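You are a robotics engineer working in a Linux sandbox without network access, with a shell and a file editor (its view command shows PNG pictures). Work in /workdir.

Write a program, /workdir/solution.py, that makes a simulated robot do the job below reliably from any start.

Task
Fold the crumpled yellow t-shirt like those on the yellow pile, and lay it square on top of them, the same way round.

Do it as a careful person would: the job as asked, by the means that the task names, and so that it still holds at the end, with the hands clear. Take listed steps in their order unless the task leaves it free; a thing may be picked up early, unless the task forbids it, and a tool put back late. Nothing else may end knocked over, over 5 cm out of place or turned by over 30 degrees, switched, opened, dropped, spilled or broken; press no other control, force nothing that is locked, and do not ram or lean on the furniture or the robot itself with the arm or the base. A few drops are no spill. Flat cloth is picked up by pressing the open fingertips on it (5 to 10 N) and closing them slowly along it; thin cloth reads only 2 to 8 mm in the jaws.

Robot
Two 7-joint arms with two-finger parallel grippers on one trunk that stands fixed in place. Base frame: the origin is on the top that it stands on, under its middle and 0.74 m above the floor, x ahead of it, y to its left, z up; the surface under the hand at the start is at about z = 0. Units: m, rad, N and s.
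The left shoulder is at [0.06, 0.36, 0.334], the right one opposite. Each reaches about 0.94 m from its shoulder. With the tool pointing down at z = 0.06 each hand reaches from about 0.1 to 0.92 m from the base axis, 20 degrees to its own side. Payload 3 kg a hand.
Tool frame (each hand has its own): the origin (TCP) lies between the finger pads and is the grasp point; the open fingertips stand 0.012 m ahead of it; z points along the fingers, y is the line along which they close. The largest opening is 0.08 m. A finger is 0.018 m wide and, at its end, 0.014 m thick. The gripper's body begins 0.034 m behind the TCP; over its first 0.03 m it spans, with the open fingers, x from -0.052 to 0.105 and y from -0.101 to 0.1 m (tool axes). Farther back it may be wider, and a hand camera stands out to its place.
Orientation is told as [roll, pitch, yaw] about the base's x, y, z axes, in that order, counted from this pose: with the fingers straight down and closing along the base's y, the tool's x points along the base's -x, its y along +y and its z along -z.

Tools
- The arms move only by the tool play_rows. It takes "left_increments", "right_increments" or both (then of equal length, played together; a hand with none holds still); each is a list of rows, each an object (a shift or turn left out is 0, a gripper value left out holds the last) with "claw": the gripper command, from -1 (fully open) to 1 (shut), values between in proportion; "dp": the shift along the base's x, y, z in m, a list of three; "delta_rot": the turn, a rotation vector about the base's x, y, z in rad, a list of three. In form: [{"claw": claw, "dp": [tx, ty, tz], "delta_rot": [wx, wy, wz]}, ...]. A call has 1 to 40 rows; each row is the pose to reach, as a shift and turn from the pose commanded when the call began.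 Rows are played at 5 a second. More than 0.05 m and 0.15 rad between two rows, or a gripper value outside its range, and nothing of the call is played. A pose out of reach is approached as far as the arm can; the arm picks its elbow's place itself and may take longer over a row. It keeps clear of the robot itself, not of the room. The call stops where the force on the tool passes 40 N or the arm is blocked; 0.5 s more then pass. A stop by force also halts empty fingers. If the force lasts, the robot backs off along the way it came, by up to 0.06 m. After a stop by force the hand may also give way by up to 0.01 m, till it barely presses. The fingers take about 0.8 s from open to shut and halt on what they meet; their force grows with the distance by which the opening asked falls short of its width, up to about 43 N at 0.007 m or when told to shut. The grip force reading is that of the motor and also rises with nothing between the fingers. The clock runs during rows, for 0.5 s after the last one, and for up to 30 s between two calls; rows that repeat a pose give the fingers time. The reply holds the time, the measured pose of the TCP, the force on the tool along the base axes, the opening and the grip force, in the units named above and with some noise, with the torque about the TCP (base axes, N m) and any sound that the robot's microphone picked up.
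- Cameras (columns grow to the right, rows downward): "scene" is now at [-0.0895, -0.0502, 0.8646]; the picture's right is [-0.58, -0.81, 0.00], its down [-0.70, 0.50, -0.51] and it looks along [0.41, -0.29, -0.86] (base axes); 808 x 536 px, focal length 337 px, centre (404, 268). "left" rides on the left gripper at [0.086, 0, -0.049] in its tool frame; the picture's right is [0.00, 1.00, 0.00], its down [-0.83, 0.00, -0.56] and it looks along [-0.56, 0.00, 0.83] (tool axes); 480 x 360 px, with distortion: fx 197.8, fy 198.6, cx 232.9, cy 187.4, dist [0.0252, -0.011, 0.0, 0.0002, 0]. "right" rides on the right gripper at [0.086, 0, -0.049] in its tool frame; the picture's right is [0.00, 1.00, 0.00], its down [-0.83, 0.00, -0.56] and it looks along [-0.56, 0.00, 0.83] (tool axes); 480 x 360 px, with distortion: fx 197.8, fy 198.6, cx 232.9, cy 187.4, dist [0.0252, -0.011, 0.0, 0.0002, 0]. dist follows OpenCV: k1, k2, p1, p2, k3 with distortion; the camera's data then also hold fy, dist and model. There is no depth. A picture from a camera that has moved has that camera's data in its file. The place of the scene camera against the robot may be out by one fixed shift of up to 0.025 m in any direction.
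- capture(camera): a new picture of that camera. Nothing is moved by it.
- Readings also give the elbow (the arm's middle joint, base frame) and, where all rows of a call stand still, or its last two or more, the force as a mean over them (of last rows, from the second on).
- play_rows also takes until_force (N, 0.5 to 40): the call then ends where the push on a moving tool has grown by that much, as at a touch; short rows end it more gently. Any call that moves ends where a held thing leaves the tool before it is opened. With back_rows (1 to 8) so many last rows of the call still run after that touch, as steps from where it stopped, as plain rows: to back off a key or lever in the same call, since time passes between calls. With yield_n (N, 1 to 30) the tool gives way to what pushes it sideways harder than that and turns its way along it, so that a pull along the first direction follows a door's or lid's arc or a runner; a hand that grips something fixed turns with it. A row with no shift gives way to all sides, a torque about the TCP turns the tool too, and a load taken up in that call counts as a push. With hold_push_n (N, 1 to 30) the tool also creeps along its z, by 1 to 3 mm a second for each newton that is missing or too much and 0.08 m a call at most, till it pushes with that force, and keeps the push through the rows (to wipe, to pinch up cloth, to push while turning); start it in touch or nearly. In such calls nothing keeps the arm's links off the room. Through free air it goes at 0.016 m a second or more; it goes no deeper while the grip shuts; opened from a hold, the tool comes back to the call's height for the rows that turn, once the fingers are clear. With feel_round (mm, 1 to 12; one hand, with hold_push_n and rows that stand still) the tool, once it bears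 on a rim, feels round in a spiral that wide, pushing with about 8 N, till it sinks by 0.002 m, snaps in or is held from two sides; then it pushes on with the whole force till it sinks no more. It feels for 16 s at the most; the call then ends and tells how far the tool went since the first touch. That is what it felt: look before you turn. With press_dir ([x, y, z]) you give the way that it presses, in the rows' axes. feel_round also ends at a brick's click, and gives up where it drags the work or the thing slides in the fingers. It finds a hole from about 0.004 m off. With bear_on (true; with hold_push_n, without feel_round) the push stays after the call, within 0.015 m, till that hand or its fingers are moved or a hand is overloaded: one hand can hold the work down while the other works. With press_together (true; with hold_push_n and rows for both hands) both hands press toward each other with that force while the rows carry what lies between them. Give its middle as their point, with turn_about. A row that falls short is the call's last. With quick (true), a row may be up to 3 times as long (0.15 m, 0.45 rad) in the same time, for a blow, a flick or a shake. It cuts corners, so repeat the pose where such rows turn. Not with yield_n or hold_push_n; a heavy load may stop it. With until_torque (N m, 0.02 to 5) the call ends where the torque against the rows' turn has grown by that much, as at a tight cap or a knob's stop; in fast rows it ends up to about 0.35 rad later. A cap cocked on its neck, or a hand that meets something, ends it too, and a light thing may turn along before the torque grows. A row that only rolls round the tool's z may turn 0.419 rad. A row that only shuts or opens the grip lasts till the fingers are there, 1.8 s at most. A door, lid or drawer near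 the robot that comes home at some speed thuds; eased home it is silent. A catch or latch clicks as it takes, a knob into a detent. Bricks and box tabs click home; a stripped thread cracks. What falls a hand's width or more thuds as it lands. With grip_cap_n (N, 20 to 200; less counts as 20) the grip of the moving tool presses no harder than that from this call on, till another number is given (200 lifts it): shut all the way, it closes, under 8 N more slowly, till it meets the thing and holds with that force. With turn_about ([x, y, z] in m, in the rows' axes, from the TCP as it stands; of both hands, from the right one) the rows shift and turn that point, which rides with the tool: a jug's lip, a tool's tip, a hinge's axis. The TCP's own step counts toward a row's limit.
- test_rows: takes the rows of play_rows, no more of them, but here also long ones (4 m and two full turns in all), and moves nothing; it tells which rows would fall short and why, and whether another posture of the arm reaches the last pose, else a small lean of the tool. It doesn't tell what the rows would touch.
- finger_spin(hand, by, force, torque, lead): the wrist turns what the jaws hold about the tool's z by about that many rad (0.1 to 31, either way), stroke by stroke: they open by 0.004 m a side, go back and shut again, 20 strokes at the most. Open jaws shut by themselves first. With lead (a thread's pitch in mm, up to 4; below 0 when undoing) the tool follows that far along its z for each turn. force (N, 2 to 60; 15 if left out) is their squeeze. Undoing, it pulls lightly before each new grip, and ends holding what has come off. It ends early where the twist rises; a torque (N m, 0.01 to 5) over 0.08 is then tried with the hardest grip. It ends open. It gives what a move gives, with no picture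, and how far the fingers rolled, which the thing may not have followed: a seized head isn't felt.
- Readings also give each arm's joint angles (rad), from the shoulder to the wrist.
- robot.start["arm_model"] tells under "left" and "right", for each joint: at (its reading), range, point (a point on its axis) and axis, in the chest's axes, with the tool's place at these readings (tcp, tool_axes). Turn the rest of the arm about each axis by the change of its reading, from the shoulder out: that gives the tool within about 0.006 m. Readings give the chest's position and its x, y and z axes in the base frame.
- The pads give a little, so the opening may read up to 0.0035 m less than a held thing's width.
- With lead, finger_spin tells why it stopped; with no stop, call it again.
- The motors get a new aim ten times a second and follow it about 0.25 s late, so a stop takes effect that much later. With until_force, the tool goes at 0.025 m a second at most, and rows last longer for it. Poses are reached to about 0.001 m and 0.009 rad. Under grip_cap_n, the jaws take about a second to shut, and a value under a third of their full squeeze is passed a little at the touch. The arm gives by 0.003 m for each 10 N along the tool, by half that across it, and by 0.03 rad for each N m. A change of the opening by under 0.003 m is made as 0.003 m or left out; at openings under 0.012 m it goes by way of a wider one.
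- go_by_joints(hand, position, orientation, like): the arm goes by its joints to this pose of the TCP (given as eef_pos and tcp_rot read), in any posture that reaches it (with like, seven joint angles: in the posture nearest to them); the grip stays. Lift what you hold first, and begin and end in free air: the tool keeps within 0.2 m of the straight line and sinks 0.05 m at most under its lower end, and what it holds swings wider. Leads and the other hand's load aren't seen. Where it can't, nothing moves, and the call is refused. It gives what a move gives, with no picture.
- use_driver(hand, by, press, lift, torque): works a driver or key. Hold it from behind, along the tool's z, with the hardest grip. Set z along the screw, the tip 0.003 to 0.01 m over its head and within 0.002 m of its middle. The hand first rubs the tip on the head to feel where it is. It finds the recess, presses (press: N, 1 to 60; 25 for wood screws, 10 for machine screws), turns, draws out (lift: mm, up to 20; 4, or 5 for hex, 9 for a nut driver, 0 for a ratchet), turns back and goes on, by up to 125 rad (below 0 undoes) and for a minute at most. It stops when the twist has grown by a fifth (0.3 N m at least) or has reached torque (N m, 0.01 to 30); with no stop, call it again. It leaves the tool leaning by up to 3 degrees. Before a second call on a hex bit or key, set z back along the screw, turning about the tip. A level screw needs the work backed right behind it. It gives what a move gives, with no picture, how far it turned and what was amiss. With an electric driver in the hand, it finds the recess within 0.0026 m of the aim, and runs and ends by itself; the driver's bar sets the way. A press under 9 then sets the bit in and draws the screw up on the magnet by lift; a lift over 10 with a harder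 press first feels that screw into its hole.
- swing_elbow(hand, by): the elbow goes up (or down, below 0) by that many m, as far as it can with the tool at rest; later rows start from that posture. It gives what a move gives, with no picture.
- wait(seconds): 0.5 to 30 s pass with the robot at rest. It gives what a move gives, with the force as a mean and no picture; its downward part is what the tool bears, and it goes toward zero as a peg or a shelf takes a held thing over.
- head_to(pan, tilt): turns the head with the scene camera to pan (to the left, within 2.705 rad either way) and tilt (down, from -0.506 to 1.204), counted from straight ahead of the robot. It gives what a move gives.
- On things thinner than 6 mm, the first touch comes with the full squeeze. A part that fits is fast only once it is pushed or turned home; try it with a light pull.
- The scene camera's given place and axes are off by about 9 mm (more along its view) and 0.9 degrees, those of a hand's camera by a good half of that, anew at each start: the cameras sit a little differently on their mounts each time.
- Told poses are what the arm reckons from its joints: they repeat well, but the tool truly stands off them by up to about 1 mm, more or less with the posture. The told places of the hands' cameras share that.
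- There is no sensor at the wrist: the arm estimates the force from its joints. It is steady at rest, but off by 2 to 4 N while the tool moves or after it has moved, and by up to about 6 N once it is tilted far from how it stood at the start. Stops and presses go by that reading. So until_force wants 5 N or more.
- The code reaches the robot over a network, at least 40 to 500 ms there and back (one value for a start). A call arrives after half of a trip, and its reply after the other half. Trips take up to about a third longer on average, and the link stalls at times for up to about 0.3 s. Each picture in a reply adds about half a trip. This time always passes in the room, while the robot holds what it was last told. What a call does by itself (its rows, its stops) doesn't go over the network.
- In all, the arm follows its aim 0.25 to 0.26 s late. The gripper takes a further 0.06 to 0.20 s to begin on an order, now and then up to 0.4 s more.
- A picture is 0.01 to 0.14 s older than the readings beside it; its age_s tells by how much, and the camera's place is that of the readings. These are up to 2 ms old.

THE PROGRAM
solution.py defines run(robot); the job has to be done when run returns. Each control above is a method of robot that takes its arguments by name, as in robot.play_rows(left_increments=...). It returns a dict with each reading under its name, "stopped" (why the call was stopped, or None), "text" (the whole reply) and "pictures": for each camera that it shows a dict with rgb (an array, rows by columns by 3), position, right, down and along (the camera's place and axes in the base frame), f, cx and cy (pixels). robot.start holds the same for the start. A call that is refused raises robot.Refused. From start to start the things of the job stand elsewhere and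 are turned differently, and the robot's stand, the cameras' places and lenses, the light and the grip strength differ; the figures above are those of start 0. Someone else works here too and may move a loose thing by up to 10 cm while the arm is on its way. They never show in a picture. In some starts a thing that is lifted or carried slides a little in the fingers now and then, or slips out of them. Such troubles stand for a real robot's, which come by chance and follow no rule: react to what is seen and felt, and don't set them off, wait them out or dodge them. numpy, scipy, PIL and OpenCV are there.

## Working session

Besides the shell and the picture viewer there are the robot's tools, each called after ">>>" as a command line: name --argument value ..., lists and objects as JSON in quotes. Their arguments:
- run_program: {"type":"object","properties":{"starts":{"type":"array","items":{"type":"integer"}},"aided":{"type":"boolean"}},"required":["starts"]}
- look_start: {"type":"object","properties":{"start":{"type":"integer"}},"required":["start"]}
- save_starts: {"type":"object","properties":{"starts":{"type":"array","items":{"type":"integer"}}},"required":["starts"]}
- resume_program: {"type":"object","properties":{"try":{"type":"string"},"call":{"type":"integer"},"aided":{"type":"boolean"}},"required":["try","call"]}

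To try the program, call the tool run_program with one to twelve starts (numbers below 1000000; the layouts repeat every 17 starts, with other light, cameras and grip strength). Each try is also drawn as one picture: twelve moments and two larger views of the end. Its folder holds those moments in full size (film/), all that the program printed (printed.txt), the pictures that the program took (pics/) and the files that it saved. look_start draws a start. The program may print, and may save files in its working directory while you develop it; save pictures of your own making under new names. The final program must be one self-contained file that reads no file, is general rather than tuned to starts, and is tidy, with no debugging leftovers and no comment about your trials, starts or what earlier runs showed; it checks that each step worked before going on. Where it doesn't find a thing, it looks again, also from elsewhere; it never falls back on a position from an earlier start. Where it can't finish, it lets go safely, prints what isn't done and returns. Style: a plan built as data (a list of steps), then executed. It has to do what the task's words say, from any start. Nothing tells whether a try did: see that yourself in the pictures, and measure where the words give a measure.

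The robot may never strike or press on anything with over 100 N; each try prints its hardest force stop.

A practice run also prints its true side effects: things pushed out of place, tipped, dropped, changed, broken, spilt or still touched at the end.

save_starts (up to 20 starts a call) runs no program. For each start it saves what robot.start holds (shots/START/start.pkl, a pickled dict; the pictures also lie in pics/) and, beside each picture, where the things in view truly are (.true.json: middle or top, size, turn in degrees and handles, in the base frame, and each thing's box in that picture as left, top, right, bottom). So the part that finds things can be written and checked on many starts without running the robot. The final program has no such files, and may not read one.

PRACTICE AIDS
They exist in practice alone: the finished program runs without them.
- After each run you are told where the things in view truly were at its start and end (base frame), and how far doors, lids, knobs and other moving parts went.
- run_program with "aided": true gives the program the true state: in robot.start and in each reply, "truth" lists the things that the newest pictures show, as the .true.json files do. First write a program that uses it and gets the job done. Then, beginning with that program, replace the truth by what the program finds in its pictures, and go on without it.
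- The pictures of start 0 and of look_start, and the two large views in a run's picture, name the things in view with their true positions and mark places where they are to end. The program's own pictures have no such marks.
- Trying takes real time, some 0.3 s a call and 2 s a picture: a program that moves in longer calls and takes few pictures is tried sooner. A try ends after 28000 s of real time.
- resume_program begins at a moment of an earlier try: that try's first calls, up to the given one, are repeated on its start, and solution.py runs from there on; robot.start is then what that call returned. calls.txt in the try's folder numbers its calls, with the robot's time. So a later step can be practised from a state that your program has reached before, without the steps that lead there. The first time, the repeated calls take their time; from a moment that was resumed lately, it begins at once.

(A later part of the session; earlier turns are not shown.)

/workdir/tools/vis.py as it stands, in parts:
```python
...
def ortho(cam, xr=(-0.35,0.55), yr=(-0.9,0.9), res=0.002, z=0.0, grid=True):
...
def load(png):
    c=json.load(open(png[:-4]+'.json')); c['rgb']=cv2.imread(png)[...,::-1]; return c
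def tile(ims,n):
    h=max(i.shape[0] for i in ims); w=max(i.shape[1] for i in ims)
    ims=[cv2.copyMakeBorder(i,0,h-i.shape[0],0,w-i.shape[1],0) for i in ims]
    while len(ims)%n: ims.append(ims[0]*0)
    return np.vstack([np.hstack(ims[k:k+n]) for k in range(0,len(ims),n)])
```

>>> run_program --starts '[0,1,2,4,5,10,11,12,15,16]' --aided true

```text
start 0: the program ran to its end; ended at 6 s after 9 calls; force stops 0; side effects: none; picture: runs/006_start0/film.png
truly, at the start (base frame, m): yellow t-shirt middle [0.245, -0.162, 0.026], its own corners (two of the hem, then the upper outer ends) [[0.227, -0.155, 0.001], [0.26, -0.213, 0.001], [0.281, -0.25, 0.005], [0.181, -0.087, 0.001]], the middle of its top edge [0.243, -0.277, 0.001], 24% lying open
truly, at the end (base frame, m): yellow t-shirt middle [0.245, -0.162, 0.026], its own corners (two of the hem, then the upper outer ends) [[0.227, -0.155, 0.001], [0.26, -0.213, 0.001], [0.281, -0.25, 0.005], [0.181, -0.087, 0.001]], the middle of its top edge [0.243, -0.277, 0.001], 24% lying open; folded yellow t-shirt middle [0.255, 0.205, 0.031], turned 91.0 degrees; folded yellow t-shirt middle [0.245, 0.201, 0.01], turned 89.0 degrees
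05:18:30
#1 head_to  real 1 clock 1.5 
      l [0.6432, -0.0252, 0.2732] [0.0, 0.0, 0.0] F[0.0, -0.1, 0.2] w0.0799 g0.1 q[0.553, 0.518, 0.04, 1.489, -0.021, 1.134, 0.597]
      r [0.3734, -0.5079, 0.3274] [0.0, 0.0, 0.0] F[0.1, 0.0, 0.0] w0.0799 g0.0 q[-0.447, -0.634, 0.007, 2.681, 0.003, 1.093, -0.443]
      T [[0.227, -0.155, 0.001], [0.26, -0.213, 0.001], [0.281, -0.25, 0.005], [0.181, -0.087, 0.001]] neck [0.243, -0.277, 0.001] open 0.24 top 0.073
#2 play_rows  real 3 clock 3.4 
      l [0.4397, 0.4195, 0.3001] [-0.003, 0.501, -0.004] F[0.0, 1.9, 0.2] w0.0799 g0.0 q[0.108, -0.147, -0.227, 2.276, -0.082, 1.508, -0.084]
      r [0.4396, -0.2194, 0.2996] [-0.004, 0.501, -0.003] F[-0.8, -0.9, 2.1] w0.0799 g0.1 q[-0.178, -0.106, 0.454, 2.225, 0.171, 1.501, 0.211]
      T [[0.227, -0.155, 0.001], [0.26, -0.213, 0.001], [0.281, -0.25, 0.005], [0.181, -0.087, 0.001]] neck [0.243, -0.277, 0.001] open 0.24 top 0.073
#3 capture scene real 4 clock None 
#4 capture left real 4 clock None 
#5 capture right real 5 clock None 
#6 play_rows  real 6 clock 6.0 
      l [0.3599, 0.2196, 0.2799] [-0.002, -0.002, -1.572] F[-0.3, 3.2, -1.1] w0.0799 g0.1 q[0.579, -0.635, -0.147, 2.806, -0.103, 0.969, -1.054]
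      r [0.3599, -0.2799, 0.2803] [-0.002, 0.0, 1.571] F[-0.3, 1.2, 0.5] w0.0799 g0.0 q[0.11, -0.724, 0.159, 2.861, 0.124, 1.0, -1.408]
      T [[0.227, -0.155, 0.001], [0.26, -0.213, 0.001], [0.281, -0.25, 0.005], [0.181, -0.087, 0.001]] neck [0.243, -0.277, 0.001] open 0.24 top 0.073
#7 capture scene real 7 clock None 
#8 capture left real 8 clock None 
#9 capture right real 8 clock None 
05:18:38

start 1: the program ran to its end; ended at 8 s after 9 calls; force stops 0; side effects: none; picture: runs/006_start1/film.png
truly, at the start (base frame, m): yellow t-shirt middle [0.228, -0.074, 0.026], its own corners (two of the hem, then the upper outer ends) [[0.211, -0.065, 0.001], [0.237, -0.127, 0.001], [0.255, -0.165, 0.005], [0.172, 0.007, 0.001]], the middle of its top edge [0.214, -0.188, 0.001], 24% lying open
truly, at the end (base frame, m): yellow t-shirt middle [0.228, -0.074, 0.026], its own corners (two of the hem, then the upper outer ends) [[0.211, -0.065, 0.001], [0.237, -0.127, 0.001], [0.255, -0.165, 0.005], [0.172, 0.007, 0.001]], the middle of its top edge [0.214, -0.188, 0.001], 24% lying open; folded yellow t-shirt middle [0.305, 0.355, 0.031], turned 91.0 degrees; folded yellow t-shirt middle [0.295, 0.351, 0.01], turned 89.0 degrees
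05:18:31
#1 head_to  real 1 clock 1.3 
      l [0.5755, 0.1573, 0.3537] [0.0, 0.0, 0.0] F[0.0, 0.0, 0.0] w0.08 g0.1 q[0.293, 0.003, 0.082, 2.007, 0.0, 1.131, 0.374]
      r [0.5075, -0.3187, 0.3641] [0.0, 0.0, 0.0] F[0.0, 0.1, 0.0] w0.08 g0.0 q[0.007, -0.321, 0.077, 2.33, 0.026, 1.131, 0.07]
      T [[0.211, -0.065, 0.001], [0.237, -0.127, 0.001], [0.255, -0.165, 0.005], [0.172, 0.007, 0.001]] neck [0.214, -0.188, 0.001] open 0.24 top 0.073
#2 play_rows  real 2 clock 3.2 
      l [0.4395, 0.4201, 0.3001] [0.002, 0.501, 0.0] F[-0.6, -0.9, -0.8] w0.08 g0.1 q[0.052, -0.145, -0.171, 2.276, -0.08, 1.508, -0.087]
      r [0.44, -0.2202, 0.3001] [0.0, 0.499, -0.002] F[1.4, -1.1, 0.3] w0.08 g0.1 q[0.099, -0.098, 0.182, 2.225, 0.15, 1.497, 0.229]
      T [[0.211, -0.065, 0.001], [0.237, -0.127, 0.001], [0.255, -0.165, 0.005], [0.172, 0.007, 0.001]] neck [0.214, -0.188, 0.001] open 0.24 top 0.073
#3 capture scene real 3 clock None 
#4 capture left real 4 clock None 
#5 capture right real 5 clock None 
#6 play_rows  real 6 clock 6.9 
      l [0.3594, 0.2198, 0.2801] [0.0, 0.002, -1.571] F[-0.1, 0.4, -0.7] w0.08 g0.1 q[0.503, -0.632, -0.065, 2.806, -0.049, 0.969, -1.093]
      r [0.3601, -0.2802, 0.2795] [0.002, 0.0, 1.573] F[0.1, 1.7, -0.2] w0.08 g0.1 q[0.311, -0.714, -0.052, 2.859, -0.04, 0.997, -1.281]
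      T [[0.211, -0.065, 0.001], [0.237, -0.127, 0.001], [0.255, -0.165, 0.005], [0.172, 0.007, 0.001]] neck [0.214, -0.188, 0.001] open 0.24 top 0.073
#7 capture scene real 7 clock None 
#8 capture left real 8 clock None 
#9 capture right real 9 clock None 
05:18:40

start 2: the program ran to its end; ended at 6 s after 9 calls; force stops 0; side effects: none; picture: runs/006_start2/film.png
truly, at the start (base frame, m): yellow t-shirt middle [0.286, 0.19, 0.026], its own corners (two of the hem, then the upper outer ends) [[0.269, 0.198, 0.001], [0.299, 0.139, 0.001], [0.318, 0.101, 0.005], [0.225, 0.268, 0.001]], the middle of its top edge [0.279, 0.076, 0.001], 24% lying open; folded yellow t-shirt middle [0.305, 0.605, 0.031], turned 91.0 degrees; folded yellow t-shirt middle [0.295, 0.601, 0.01], turned 89.0 degrees
truly, at the end (base frame, m): yellow t-shirt middle [0.286, 0.19, 0.026], its own corners (two of the hem, then the upper outer ends) [[0.269, 0.198, 0.001], [0.299, 0.139, 0.001], [0.318, 0.101, 0.005], [0.225, 0.268, 0.001]], the middle of its top edge [0.279, 0.076, 0.001], 24% lying open
05:18:13
#1 head_to  real 1 clock 1.1 
      l [0.3801, 0.5538, 0.284] [0.0, 0.0, -0.002] F[0.0, 0.0, 0.0] w0.0799 g0.1 q[-0.592, -0.476, 0.047, 2.683, 0.026, 0.934, -0.565]
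      r [0.5988, 0.1047, 0.2689] [0.0, 0.002, -0.002] F[0.0, -0.2, -0.1] w0.0799 g0.0 q[0.66, 0.567, 0.068, 1.421, -0.04, 1.155, 0.733]
      T [[0.269, 0.198, 0.001], [0.299, 0.139, 0.001], [0.318, 0.101, 0.005], [0.225, 0.268, 0.001]] neck [0.279, 0.076, 0.001] open 0.24 top 0.073
#2 play_rows  real 2 clock 2.9 
      l [0.4404, 0.4196, 0.2998] [0.0, 0.5, -0.003] F[-1.1, -0.2, -0.2] w0.0799 g0.0 q[-0.463, -0.15, 0.328, 2.276, -0.024, 1.503, -0.145]
      r [0.4397, -0.2203, 0.2996] [0.0, 0.503, 0.002] F[0.7, -0.2, 1.2] w0.0799 g0.1 q[0.326, -0.094, -0.04, 2.225, 0.133, 1.496, 0.244]
      T [[0.269, 0.198, 0.001], [0.299, 0.139, 0.001], [0.318, 0.101, 0.005], [0.225, 0.268, 0.001]] neck [0.279, 0.076, 0.001] open 0.24 top 0.073
#3 capture scene real 3 clock None 
#4 capture left real 3 clock None 
#5 capture right real 3 clock None 
#6 play_rows  real 5 clock 5.5 
      l [0.3599, 0.2201, 0.2803] [0.003, 0.003, -1.569] F[0.5, 0.1, -0.8] w0.0799 g0.0 q[0.12, -0.661, 0.326, 2.801, 0.232, 0.986, -1.318]
      r [0.3599, -0.2797, 0.28] [-0.004, 0.0, 1.573] F[1.1, -1.4, 0.9] w0.0799 g0.0 q[0.494, -0.733, -0.241, 2.859, -0.192, 1.007, -1.155]
      T [[0.269, 0.198, 0.001], [0.299, 0.139, 0.001], [0.318, 0.101, 0.005], [0.225, 0.268, 0.001]] neck [0.279, 0.076, 0.001] open 0.24 top 0.073
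#7 capture scene real 6 clock None 
#8 capture left real 7 clock None 
#9 capture right real 7 clock None 
05:18:20

start 4: the program ran to its end; ended at 8 s after 9 calls; force stops 0; side effects: none; picture: runs/006_start4/film.png
truly, at the start (base frame, m): yellow t-shirt middle [0.218, -0.042, 0.026], its own corners (two of the hem, then the upper outer ends) [[0.199, -0.044, 0.001], [0.254, -0.082, 0.001], [0.289, -0.105, 0.005], [0.127, -0.004, 0.001]], the middle of its top edge [0.267, -0.146, 0.001], 24% lying open; folded yellow t-shirt middle [0.305, 0.355, 0.031], turned 91.0 degrees
truly, at the end (base frame, m): yellow t-shirt middle [0.218, -0.042, 0.026], its own corners (two of the hem, then the upper outer ends) [[0.199, -0.044, 0.001], [0.254, -0.082, 0.001], [0.289, -0.105, 0.005], [0.127, -0.004, 0.001]], the middle of its top edge [0.267, -0.146, 0.001], 24% lying open; folded yellow t-shirt middle [0.305, 0.355, 0.031], turned 91.0 degrees; folded yellow t-shirt middle [0.295, 0.351, 0.01], turned 89.0 degrees
05:18:10
#1 head_to  real 1 clock 1.2 
      l [0.5126, 0.1477, 0.357] [0.0, 0.0, 0.0] F[-0.2, -0.4, 0.1] w0.0799 g0.1 q[0.326, -0.161, 0.108, 2.189, 0.019, 1.114, 0.424]
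      r [0.5533, -0.3921, 0.3091] [0.0, 0.0, 0.0] F[0.1, 0.2, -0.1] w0.0799 g0.0 q[-0.082, -0.133, 0.016, 2.285, 0.003, 0.99, -0.068]
      T [[0.199, -0.044, 0.001], [0.254, -0.082, 0.001], [0.289, -0.105, 0.005], [0.127, -0.004, 0.001]] neck [0.267, -0.146, 0.001] open 0.24 top 0.073
#2 play_rows  real 2 clock 3.0 
      l [0.4403, 0.4197, 0.3002] [0.0, 0.501, 0.002] F[1.5, -3.0, -1.6] w0.0799 g0.0 q[0.079, -0.145, -0.197, 2.274, -0.08, 1.508, -0.082]
      r [0.4399, -0.2203, 0.3001] [-0.002, 0.499, 0.0] F[2.3, -1.0, -1.0] w0.0799 g0.1 q[0.086, -0.099, 0.197, 2.227, 0.15, 1.496, 0.229]
      T [[0.199, -0.044, 0.001], [0.254, -0.082, 0.001], [0.289, -0.105, 0.005], [0.127, -0.004, 0.001]] neck [0.267, -0.146, 0.001] open 0.24 top 0.073
#3 capture scene real 3 clock None 
#4 capture left real 4 clock None 
#5 capture right real 4 clock None 
#6 play_rows  real 6 clock 6.6 
      l [0.3603, 0.22, 0.2793] [0.003, -0.002, -1.567] F[0.6, -0.9, -0.2] w0.0799 g0.1 q[0.539, -0.634, -0.106, 2.81, -0.077, 0.962, -1.07]
      r [0.36, -0.2798, 0.2794] [0.0, 0.002, 1.571] F[2.0, -0.3, 1.3] w0.0799 g0.1 q[0.3, -0.714, -0.04, 2.861, -0.033, 0.993, -1.285]
      T [[0.199, -0.044, 0.001], [0.254, -0.082, 0.001], [0.289, -0.105, 0.005], [0.127, -0.004, 0.001]] neck [0.267, -0.146, 0.001] open 0.24 top 0.073
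#7 capture scene real 7 clock None 
#8 capture left real 7 clock None 
#9 capture right real 8 clock None 
05:18:18

start 5: the program ran to its end; ended at 7 s after 9 calls; force stops 0; side effects: none; picture: runs/006_start5/film.png
truly, at the start (base frame, m): yellow t-shirt middle [0.249, 0.113, 0.026], its own corners (two of the hem, then the upper outer ends) [[0.233, 0.123, 0.001], [0.255, 0.06, 0.001], [0.27, 0.021, 0.005], [0.198, 0.198, 0.001]], the middle of its top edge [0.228, 0.0, 0.001], 24% lying open; folded yellow t-shirt middle [0.305, 0.455, 0.031], turned 91.0 degrees; folded yellow t-shirt middle [0.295, 0.451, 0.01], turned 89.0 degrees
truly, at the end (base frame, m): yellow t-shirt middle [0.249, 0.113, 0.026], its own corners (two of the hem, then the upper outer ends) [[0.233, 0.123, 0.001], [0.255, 0.06, 0.001], [0.27, 0.021, 0.005], [0.198, 0.198, 0.001]], the middle of its top edge [0.228, 0.0, 0.001], 24% lying open; folded yellow t-shirt middle [0.305, 0.455, 0.031], turned 91.0 degrees; folded yellow t-shirt middle [0.295, 0.451, 0.01], turned 89.0 degrees
05:18:12
#1 head_to  real 1 clock 1.3 
      l [0.5197, 0.4471, 0.2628] [0.0, 0.0, 0.0] F[0.0, 0.3, -0.1] w0.08 g0.1 q[-0.197, -0.147, 0.009, 2.431, 0.002, 0.857, -0.188]
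      r [0.6487, -0.1605, 0.3441] [0.0, 0.0, 0.0] F[0.0, 0.0, -0.1] w0.08 g0.1 q[0.246, 0.215, 0.089, 1.758, -0.021, 1.169, 0.34]
      T [[0.233, 0.123, 0.001], [0.255, 0.06, 0.001], [0.27, 0.021, 0.005], [0.198, 0.198, 0.001]] neck [0.228, 0.0, 0.001] open 0.24 top 0.073
#2 play_rows  real 2 clock 3.0 
      l [0.4399, 0.4201, 0.3004] [0.0, 0.498, 0.002] F[3.0, 1.6, -2.4] w0.08 g0.1 q[-0.175, -0.147, 0.047, 2.278, -0.054, 1.503, -0.11]
      r [0.4399, -0.2202, 0.3] [0.003, 0.498, 0.002] F[1.2, 0.2, -0.5] w0.08 g0.0 q[0.204, -0.098, 0.079, 2.229, 0.143, 1.492, 0.234]
      T [[0.233, 0.123, 0.001], [0.255, 0.06, 0.001], [0.27, 0.021, 0.005], [0.198, 0.198, 0.001]] neck [0.228, 0.0, 0.001] open 0.24 top 0.073
#3 capture scene real 3 clock None 
#4 capture left real 3 clock None 
#5 capture right real 4 clock None 
#6 play_rows  real 6 clock 6.1 
      l [0.3604, 0.2198, 0.2801] [0.0, -0.004, -1.571] F[0.3, 2.4, 0.7] w0.08 g0.1 q[0.339, -0.632, 0.101, 2.806, 0.075, 0.967, -1.194]
      r [0.3602, -0.2799, 0.2797] [-0.002, 0.0, 1.572] F[0.7, 1.1, -0.2] w0.08 g0.0 q[0.382, -0.717, -0.126, 2.861, -0.098, 0.997, -1.232]
      T [[0.233, 0.123, 0.001], [0.255, 0.06, 0.001], [0.27, 0.021, 0.005], [0.198, 0.198, 0.001]] neck [0.228, 0.0, 0.001] open 0.24 top 0.073
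#7 capture scene real 7 clock None 
#8 capture left real 7 clock None 
#9 capture right real 8 clock None 
05:18:20

start 10: the program ran to its end; ended at 8 s after 9 calls; force stops 0; side effects: none; picture: runs/006_start10/film.png
truly, at the start (base frame, m): yellow t-shirt middle [0.274, -0.002, 0.026], its own corners (two of the hem, then the upper outer ends) [[0.257, 0.004, 0.001], [0.291, -0.053, 0.001], [0.314, -0.088, 0.005], [0.207, 0.07, 0.001]], the middle of its top edge [0.277, -0.117, 0.001], 24% lying open
truly, at the end (base frame, m): yellow t-shirt middle [0.274, -0.002, 0.026], its own corners (two of the hem, then the upper outer ends) [[0.257, 0.004, 0.001], [0.291, -0.053, 0.001], [0.314, -0.088, 0.005], [0.207, 0.07, 0.001]], the middle of its top edge [0.277, -0.117, 0.001], 24% lying open; folded yellow t-shirt middle [0.305, 0.355, 0.031], turned 91.0 degrees; folded yellow t-shirt middle [0.295, 0.351, 0.01], turned 89.0 degrees
05:18:32
#1 head_to  real 1 clock 1.2 
      l [0.6789, 0.1559, 0.2763] [0.0, 0.0, 0.0] F[-0.1, 0.0, 0.2] w0.0802 g0.1 q[0.248, 0.361, 0.079, 1.726, -0.033, 1.056, 0.339]
      r [0.4634, -0.3056, 0.3276] [0.0, 0.0, 0.0] F[0.0, 0.0, 0.0] w0.0802 g0.0 q[0.059, -0.424, 0.07, 2.519, 0.033, 1.045, 0.106]
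      T [[0.257, 0.004, 0.001], [0.291, -0.053, 0.001], [0.314, -0.088, 0.005], [0.207, 0.07, 0.001]] neck [0.277, -0.117, 0.001] open 0.24 top 0.073
#2 play_rows  real 2 clock 3.1 
      l [0.4399, 0.4201, 0.3] [-0.003, 0.501, -0.002] F[0.6, -0.8, -0.9] w0.0802 g0.1 q[-0.017, -0.143, -0.106, 2.274, -0.07, 1.508, -0.098]
      r [0.4404, -0.2203, 0.3001] [0.002, 0.499, 0.0] F[0.1, -1.0, 1.3] w0.0802 g0.0 q[0.133, -0.098, 0.148, 2.225, 0.148, 1.496, 0.23]
      T [[0.257, 0.004, 0.001], [0.291, -0.053, 0.001], [0.314, -0.088, 0.005], [0.207, 0.07, 0.001]] neck [0.277, -0.117, 0.001] open 0.24 top 0.073
#3 capture scene real 3 clock None 
#4 capture left real 4 clock None 
#5 capture right real 5 clock None 
#6 play_rows  real 7 clock 6.5 
      l [0.3601, 0.2198, 0.2804] [0.0, 0.002, -1.571] F[-0.1, -0.7, -0.5] w0.0802 g0.0 q[0.452, -0.63, -0.016, 2.805, -0.012, 0.967, -1.124]
      r [0.3599, -0.28, 0.2801] [-0.002, 0.003, 1.571] F[0.5, 0.1, -0.9] w0.0802 g0.0 q[0.333, -0.716, -0.075, 2.861, -0.061, 0.997, -1.26]
      T [[0.257, 0.004, 0.001], [0.291, -0.053, 0.001], [0.314, -0.088, 0.005], [0.207, 0.07, 0.001]] neck [0.277, -0.117, 0.001] open 0.24 top 0.073
#7 capture scene real 8 clock None 
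#8 capture left real 9 clock None 
#9 capture right real 10 clock None 
05:18:42

start 11: the program ran to its end; ended at 8 s after 9 calls; force stops 0; side effects: none; picture: runs/006_start11/film.png
truly, at the start (base frame, m): yellow t-shirt middle [0.234, -0.103, 0.026], its own corners (two of the hem, then the upper outer ends) [[0.216, -0.1, 0.001], [0.259, -0.151, 0.001], [0.286, -0.183, 0.005], [0.157, -0.042, 0.001]], the middle of its top edge [0.254, -0.216, 0.001], 24% lying open
truly, at the end (base frame, m): yellow t-shirt middle [0.234, -0.103, 0.026], its own corners (two of the hem, then the upper outer ends) [[0.216, -0.1, 0.001], [0.259, -0.151, 0.001], [0.286, -0.183, 0.005], [0.157, -0.042, 0.001]], the middle of its top edge [0.254, -0.216, 0.001], 24% lying open; folded yellow t-shirt middle [0.305, 0.355, 0.031], turned 91.0 degrees; folded yellow t-shirt middle [0.295, 0.351, 0.01], turned 89.0 degrees
05:18:08
#1 head_to  real 1 clock 1.6 
      l [0.6616, 0.2188, 0.2775] [0.0, 0.0, -0.002] F[0.0, 0.0, 0.0] w0.0801 g0.1 q[0.157, 0.26, 0.08, 1.871, -0.024, 1.012, 0.244]
      r [0.5597, -0.4133, 0.3334] [0.0, 0.0, 0.0] F[-0.2, 0.1, 0.1] w0.0801 g0.1 q[-0.117, -0.133, 0.01, 2.22, 0.002, 1.054, -0.108]
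      T [[0.216, -0.1, 0.001], [0.259, -0.151, 0.001], [0.286, -0.183, 0.005], [0.157, -0.042, 0.001]] neck [0.254, -0.216, 0.001] open 0.24 top 0.073
#2 play_rows  real 2 clock 3.5 
      l [0.4401, 0.4197, 0.3002] [-0.002, 0.501, 0.002] F[-1.1, 0.2, -1.0] w0.0801 g0.1 q[-0.044, -0.143, -0.079, 2.274, -0.066, 1.506, -0.096]
      r [0.4398, -0.2195, 0.3002] [0.0, 0.499, 0.0] F[-0.8, 0.3, -0.8] w0.0801 g0.0 q[0.07, -0.098, 0.213, 2.225, 0.152, 1.497, 0.227]
      T [[0.216, -0.1, 0.001], [0.259, -0.151, 0.001], [0.286, -0.183, 0.005], [0.157, -0.042, 0.001]] neck [0.254, -0.216, 0.001] open 0.24 top 0.073
#3 capture scene real 3 clock None 
#4 capture left real 4 clock None 
#5 capture right real 4 clock None 
#6 play_rows  real 6 clock 7.1 
      l [0.3599, 0.22, 0.2798] [-0.002, 0.0, -1.569] F[-2.6, 0.2, -0.8] w0.0801 g0.0 q[0.433, -0.63, 0.005, 2.806, 0.003, 0.965, -1.136]
      r [0.3602, -0.2798, 0.2799] [-0.001, -0.003, 1.571] F[0.1, 0.0, -0.8] w0.0801 g0.0 q[0.29, -0.714, -0.031, 2.861, -0.021, 0.993, -1.293]
      T [[0.216, -0.1, 0.001], [0.259, -0.151, 0.001], [0.286, -0.183, 0.005], [0.157, -0.042, 0.001]] neck [0.254, -0.216, 0.001] open 0.24 top 0.073
#7 capture scene real 7 clock None 
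#8 capture left real 7 clock None 
#9 capture right real 8 clock None 
05:18:16

start 12: the program ran to its end; ended at 10 s after 9 calls; force stops 0; side effects: none; picture: runs/006_start12/film.png
truly, at the start (base frame, m): yellow t-shirt middle [0.231, 0.118, 0.026], its own corners (two of the hem, then the upper outer ends) [[0.215, 0.128, 0.001], [0.237, 0.065, 0.001], [0.252, 0.026, 0.005], [0.18, 0.203, 0.001]], the middle of its top edge [0.21, 0.005, 0.001], 24% lying open; folded yellow t-shirt middle [0.305, 0.455, 0.031], turned 91.0 degrees; folded yellow t-shirt middle [0.295, 0.451, 0.01], turned 89.0 degrees
truly, at the end (base frame, m): yellow t-shirt middle [0.231, 0.118, 0.026], its own corners (two of the hem, then the upper outer ends) [[0.215, 0.128, 0.001], [0.237, 0.065, 0.001], [0.252, 0.026, 0.005], [0.18, 0.203, 0.001]], the middle of its top edge [0.21, 0.005, 0.001], 24% lying open; folded yellow t-shirt middle [0.305, 0.455, 0.031], turned 91.0 degrees; folded yellow t-shirt middle [0.295, 0.451, 0.01], turned 89.0 degrees
05:18:12
#1 head_to  real 1 clock 1.4 
      l [0.527, 0.3701, 0.3412] [0.0, 0.0, 0.0] F[0.0, -0.1, 0.0] w0.0801 g0.2 q[-0.024, -0.246, 0.003, 2.32, 0.0, 1.07, -0.023]
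      r [0.5757, -0.0388, 0.2874] [0.0, 0.0, 0.0] F[0.0, 0.0, 0.0] w0.0801 g0.1 q[0.468, 0.218, 0.094, 1.902, -0.023, 1.023, 0.572]
      T [[0.215, 0.128, 0.001], [0.237, 0.065, 0.001], [0.252, 0.026, 0.005], [0.18, 0.203, 0.001]] neck [0.21, 0.005, 0.001] open 0.24 top 0.073
#2 play_rows  real 2 clock 3.3 
      l [0.4403, 0.4205, 0.3004] [-0.002, 0.498, -0.001] F[-1.1, 0.5, 0.5] w0.0801 g0.0 q[-0.075, -0.143, -0.051, 2.276, -0.065, 1.504, -0.103]
      r [0.4399, -0.2193, 0.3006] [0.0, 0.501, 0.0] F[-0.8, 3.2, 0.6] w0.0801 g0.0 q[0.297, -0.094, -0.009, 2.224, 0.136, 1.497, 0.244]
      T [[0.215, 0.128, 0.001], [0.237, 0.065, 0.001], [0.252, 0.026, 0.005], [0.18, 0.203, 0.001]] neck [0.21, 0.005, 0.001] open 0.24 top 0.073
#3 capture scene real 3 clock None 
#4 capture left real 4 clock None 
#5 capture right real 5 clock None 
#6 play_rows  real 7 clock 8.0 
      l [0.3599, 0.2205, 0.2802] [-0.002, 0.0, -1.569] F[-1.0, 0.7, 0.8] w0.0801 g0.0 q[0.41, -0.63, 0.026, 2.806, 0.021, 0.967, -1.15]
      r [0.36, -0.2801, 0.2797] [0.003, -0.002, 1.571] F[-0.3, 0.3, 0.3] w0.0801 g0.0 q[0.463, -0.724, -0.211, 2.855, -0.162, 1.009, -1.18]
      T [[0.215, 0.128, 0.001], [0.237, 0.065, 0.001], [0.252, 0.026, 0.005], [0.18, 0.203, 0.001]] neck [0.21, 0.005, 0.001] open 0.24 top 0.073
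#7 capture scene real 8 clock None 
#8 capture left real 8 clock None 
#9 capture right real 9 clock None 
05:18:22

start 15: the program ran to its end; ended at 6 s after 9 calls; force stops 0; side effects: none; picture: runs/006_start15/film.png
truly, at the start (base frame, m): yellow t-shirt middle [0.214, 0.126, 0.026], its own corners (two of the hem, then the upper outer ends) [[0.195, 0.13, 0.001], [0.236, 0.077, 0.001], [0.263, 0.045, 0.005], [0.139, 0.19, 0.001]], the middle of its top edge [0.229, 0.012, 0.001], 24% lying open; folded yellow t-shirt middle [0.305, 0.555, 0.031], turned 91.0 degrees; folded yellow t-shirt middle [0.295, 0.551, 0.01], turned 89.0 degrees
truly, at the end (base frame, m): yellow t-shirt middle [0.214, 0.126, 0.026], its own corners (two of the hem, then the upper outer ends) [[0.195, 0.13, 0.001], [0.236, 0.077, 0.001], [0.263, 0.045, 0.005], [0.139, 0.19, 0.001]], the middle of its top edge [0.229, 0.012, 0.001], 24% lying open; folded yellow t-shirt middle [0.305, 0.555, 0.031], turned 91.0 degrees; folded yellow t-shirt middle [0.295, 0.551, 0.01], turned 89.0 degrees
05:18:09
#1 head_to  real 1 clock 1.2 
      l [0.4266, 0.5191, 0.3352] [0.0, 0.0, 0.0] F[0.2, -0.2, 0.0] w0.08 g0.0 q[-0.489, -0.456, 0.075, 2.527, 0.037, 1.072, -0.44]
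      r [0.6144, 0.0611, 0.311] [0.0, 0.0, 0.0] F[0.0, 0.0, 0.0] w0.08 g0.0 q[0.593, 0.483, 0.072, 1.447, -0.035, 1.211, 0.67]
      T [[0.195, 0.13, 0.001], [0.236, 0.077, 0.001], [0.263, 0.045, 0.005], [0.139, 0.19, 0.001]] neck [0.229, 0.012, 0.001] open 0.24 top 0.073
#2 play_rows  real 2 clock 3.0 
      l [0.4397, 0.4199, 0.2994] [0.0, 0.501, 0.0] F[-1.0, 0.5, 1.0] w0.08 g0.1 q[-0.407, -0.148, 0.271, 2.278, -0.031, 1.503, -0.138]
      r [0.4397, -0.2196, 0.2999] [0.0, 0.499, 0.002] F[-1.0, 0.2, 1.8] w0.08 g0.1 q[0.321, -0.096, -0.031, 2.225, 0.133, 1.494, 0.244]
      T [[0.195, 0.13, 0.001], [0.236, 0.077, 0.001], [0.263, 0.045, 0.005], [0.139, 0.19, 0.001]] neck [0.229, 0.012, 0.001] open 0.24 top 0.073
#3 capture scene real 3 clock None 
#4 capture left real 3 clock None 
#5 capture right real 4 clock None 
#6 play_rows  real 6 clock 5.8 
      l [0.3594, 0.22, 0.28] [0.002, 0.002, -1.567] F[0.7, 1.3, 1.7] w0.08 g0.1 q[0.159, -0.656, 0.286, 2.805, 0.206, 0.983, -1.295]
      r [0.3602, -0.2794, 0.2801] [-0.003, -0.002, 1.571] F[0.2, -0.1, 2.0] w0.08 g0.0 q[0.489, -0.731, -0.236, 2.859, -0.185, 1.005, -1.159]
      T [[0.195, 0.13, 0.001], [0.236, 0.077, 0.001], [0.263, 0.045, 0.005], [0.139, 0.19, 0.001]] neck [0.229, 0.012, 0.001] open 0.24 top 0.073
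#7 capture scene real 7 clock None 
#8 capture left real 7 clock None 
#9 capture right real 8 clock None 
05:18:17

start 16: the program ran to its end; ended at 6 s after 9 calls; force stops 0; side effects: none; picture: runs/006_start16/film.png
truly, at the start (base frame, m): yellow t-shirt middle [0.262, 0.241, 0.026], its own corners (two of the hem, then the upper outer ends) [[0.245, 0.25, 0.001], [0.271, 0.188, 0.001], [0.288, 0.149, 0.005], [0.207, 0.323, 0.001]], the middle of its top edge [0.247, 0.127, 0.001], 24% lying open; folded yellow t-shirt middle [0.305, 0.655, 0.031], turned 91.0 degrees; folded yellow t-shirt middle [0.295, 0.651, 0.01], turned 89.0 degrees
truly, at the end (base frame, m): yellow t-shirt middle [0.262, 0.241, 0.026], its own corners (two of the hem, then the upper outer ends) [[0.245, 0.25, 0.001], [0.271, 0.188, 0.001], [0.288, 0.149, 0.005], [0.207, 0.323, 0.001]], the middle of its top edge [0.247, 0.127, 0.001], 24% lying open
05:18:31
#1 head_to  real 1 clock 1.5 
      l [0.4357, 0.4649, 0.3651] [0.0, -0.002, 0.0] F[-0.2, -0.1, -0.3] w0.0801 g0.1 q[-0.274, -0.513, 0.002, 2.494, 0.0, 1.159, -0.272]
      r [0.5972, 0.0492, 0.2886] [0.0, 0.0, 0.0] F[0.1, 0.0, 0.0] w0.0801 g0.0 q[0.583, 0.426, 0.08, 1.595, -0.037, 1.122, 0.674]
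      T [[0.245, 0.25, 0.001], [0.271, 0.188, 0.001], [0.288, 0.149, 0.005], [0.207, 0.323, 0.001]] neck [0.247, 0.127, 0.001] open 0.24 top 0.073
#2 play_rows  real 2 clock 3.2 
      l [0.4399, 0.4198, 0.3009] [0.002, 0.501, 0.005] F[-2.6, 0.7, 0.1] w0.0801 g0.0 q[-0.237, -0.143, 0.108, 2.274, -0.049, 1.508, -0.113]
      r [0.4399, -0.2196, 0.3003] [-0.002, 0.495, -0.002] F[0.5, 0.7, -0.6] w0.0801 g0.0 q[0.318, -0.098, -0.03, 2.227, 0.133, 1.492, 0.248]
      T [[0.245, 0.25, 0.001], [0.271, 0.188, 0.001], [0.288, 0.149, 0.005], [0.207, 0.323, 0.001]] neck [0.247, 0.127, 0.001] open 0.24 top 0.073
#3 capture scene real 3 clock None 
#4 capture left real 4 clock None 
#5 capture right real 4 clock None 
#6 play_rows  real 6 clock 5.9 
      l [0.3596, 0.22, 0.2804] [0.004, 0.003, -1.571] F[-0.1, -0.1, 0.0] w0.0801 g0.1 q[0.293, -0.641, 0.15, 2.806, 0.103, 0.969, -1.215]
      r [0.3602, -0.2798, 0.2801] [0.0, -0.004, 1.573] F[-0.9, 0.4, -0.1] w0.0801 g0.0 q[0.483, -0.73, -0.232, 2.857, -0.178, 1.007, -1.169]
      T [[0.245, 0.25, 0.001], [0.271, 0.188, 0.001], [0.288, 0.149, 0.005], [0.207, 0.323, 0.001]] neck [0.247, 0.127, 0.001] open 0.24 top 0.073
#7 capture scene real 7 clock None 
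#8 capture left real 7 clock None 
#9 capture right real 8 clock None 
05:18:39
```

```bash
cd /workdir/tools; ls ../runs/006_start0/pics/*.png; python3 - <<'E'
from vis import *
import glob
ims=[]
for s in [0,1,2,4,5,10,11,12,15,16]:
    fs=sorted(glob.glob(f'../runs/006_start{s}/pics/*.png'))[3:]
    for f in [fs[3],fs[1],fs[5]]:
        im=cv2.imread(f); ims.append(cv2.resize(im,(320,230),interpolation=cv2.INTER_AREA))
cv2.imwrite('../pics/o.png',tile(ims,6))
# chroma plots
pl=[]
for s in [0,1,2,4,5,10,11,12,15,16]:
    fs=sorted(glob.glob(f'../runs/006_start{s}/pics/*.png'))[3:]
    for f in [fs[3],fs[1]]:
        c=load(f); o=ortho(c,xr=(0.1,0.6),yr=(-.25,.8),res=.002,grid=False)[...,::-1].astype(np.float32)
        o=cv2.GaussianBlur(o,(0,0),.8); m=o.sum(2)>30
        l=np.log(o[m]+8); u=l[:,0]-l[:,1]; v=l[:,2]-l[:,1]
        H=np.histogram2d(v,u,bins=300,range=[(-1.8,1.2),(-1.5,1.5)])[0]
        im=cv2.applyColorMap(np.clip(np.log1p(H)*45,0,255).astype(np.uint8),cv2.COLORMAP_INFERNO)
        for k in range(0,300,50): im[k-20 if k else 280]=60; im[:,k]=60
        pl.append(im)
cv2.imwrite('../pics/o2.png',tile(pl,6))
E
```

```text
../runs/006_start0/pics/000_left.png
../runs/006_start0/pics/000_right.png
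../runs/006_start0/pics/000_scene.png
../runs/006_start0/pics/003_scene.png
../runs/006_start0/pics/004_left.png
../runs/006_start0/pics/005_right.png
../runs/006_start0/pics/007_scene.png
../runs/006_start0/pics/008_left.png
../runs/006_start0/pics/009_right.png
```

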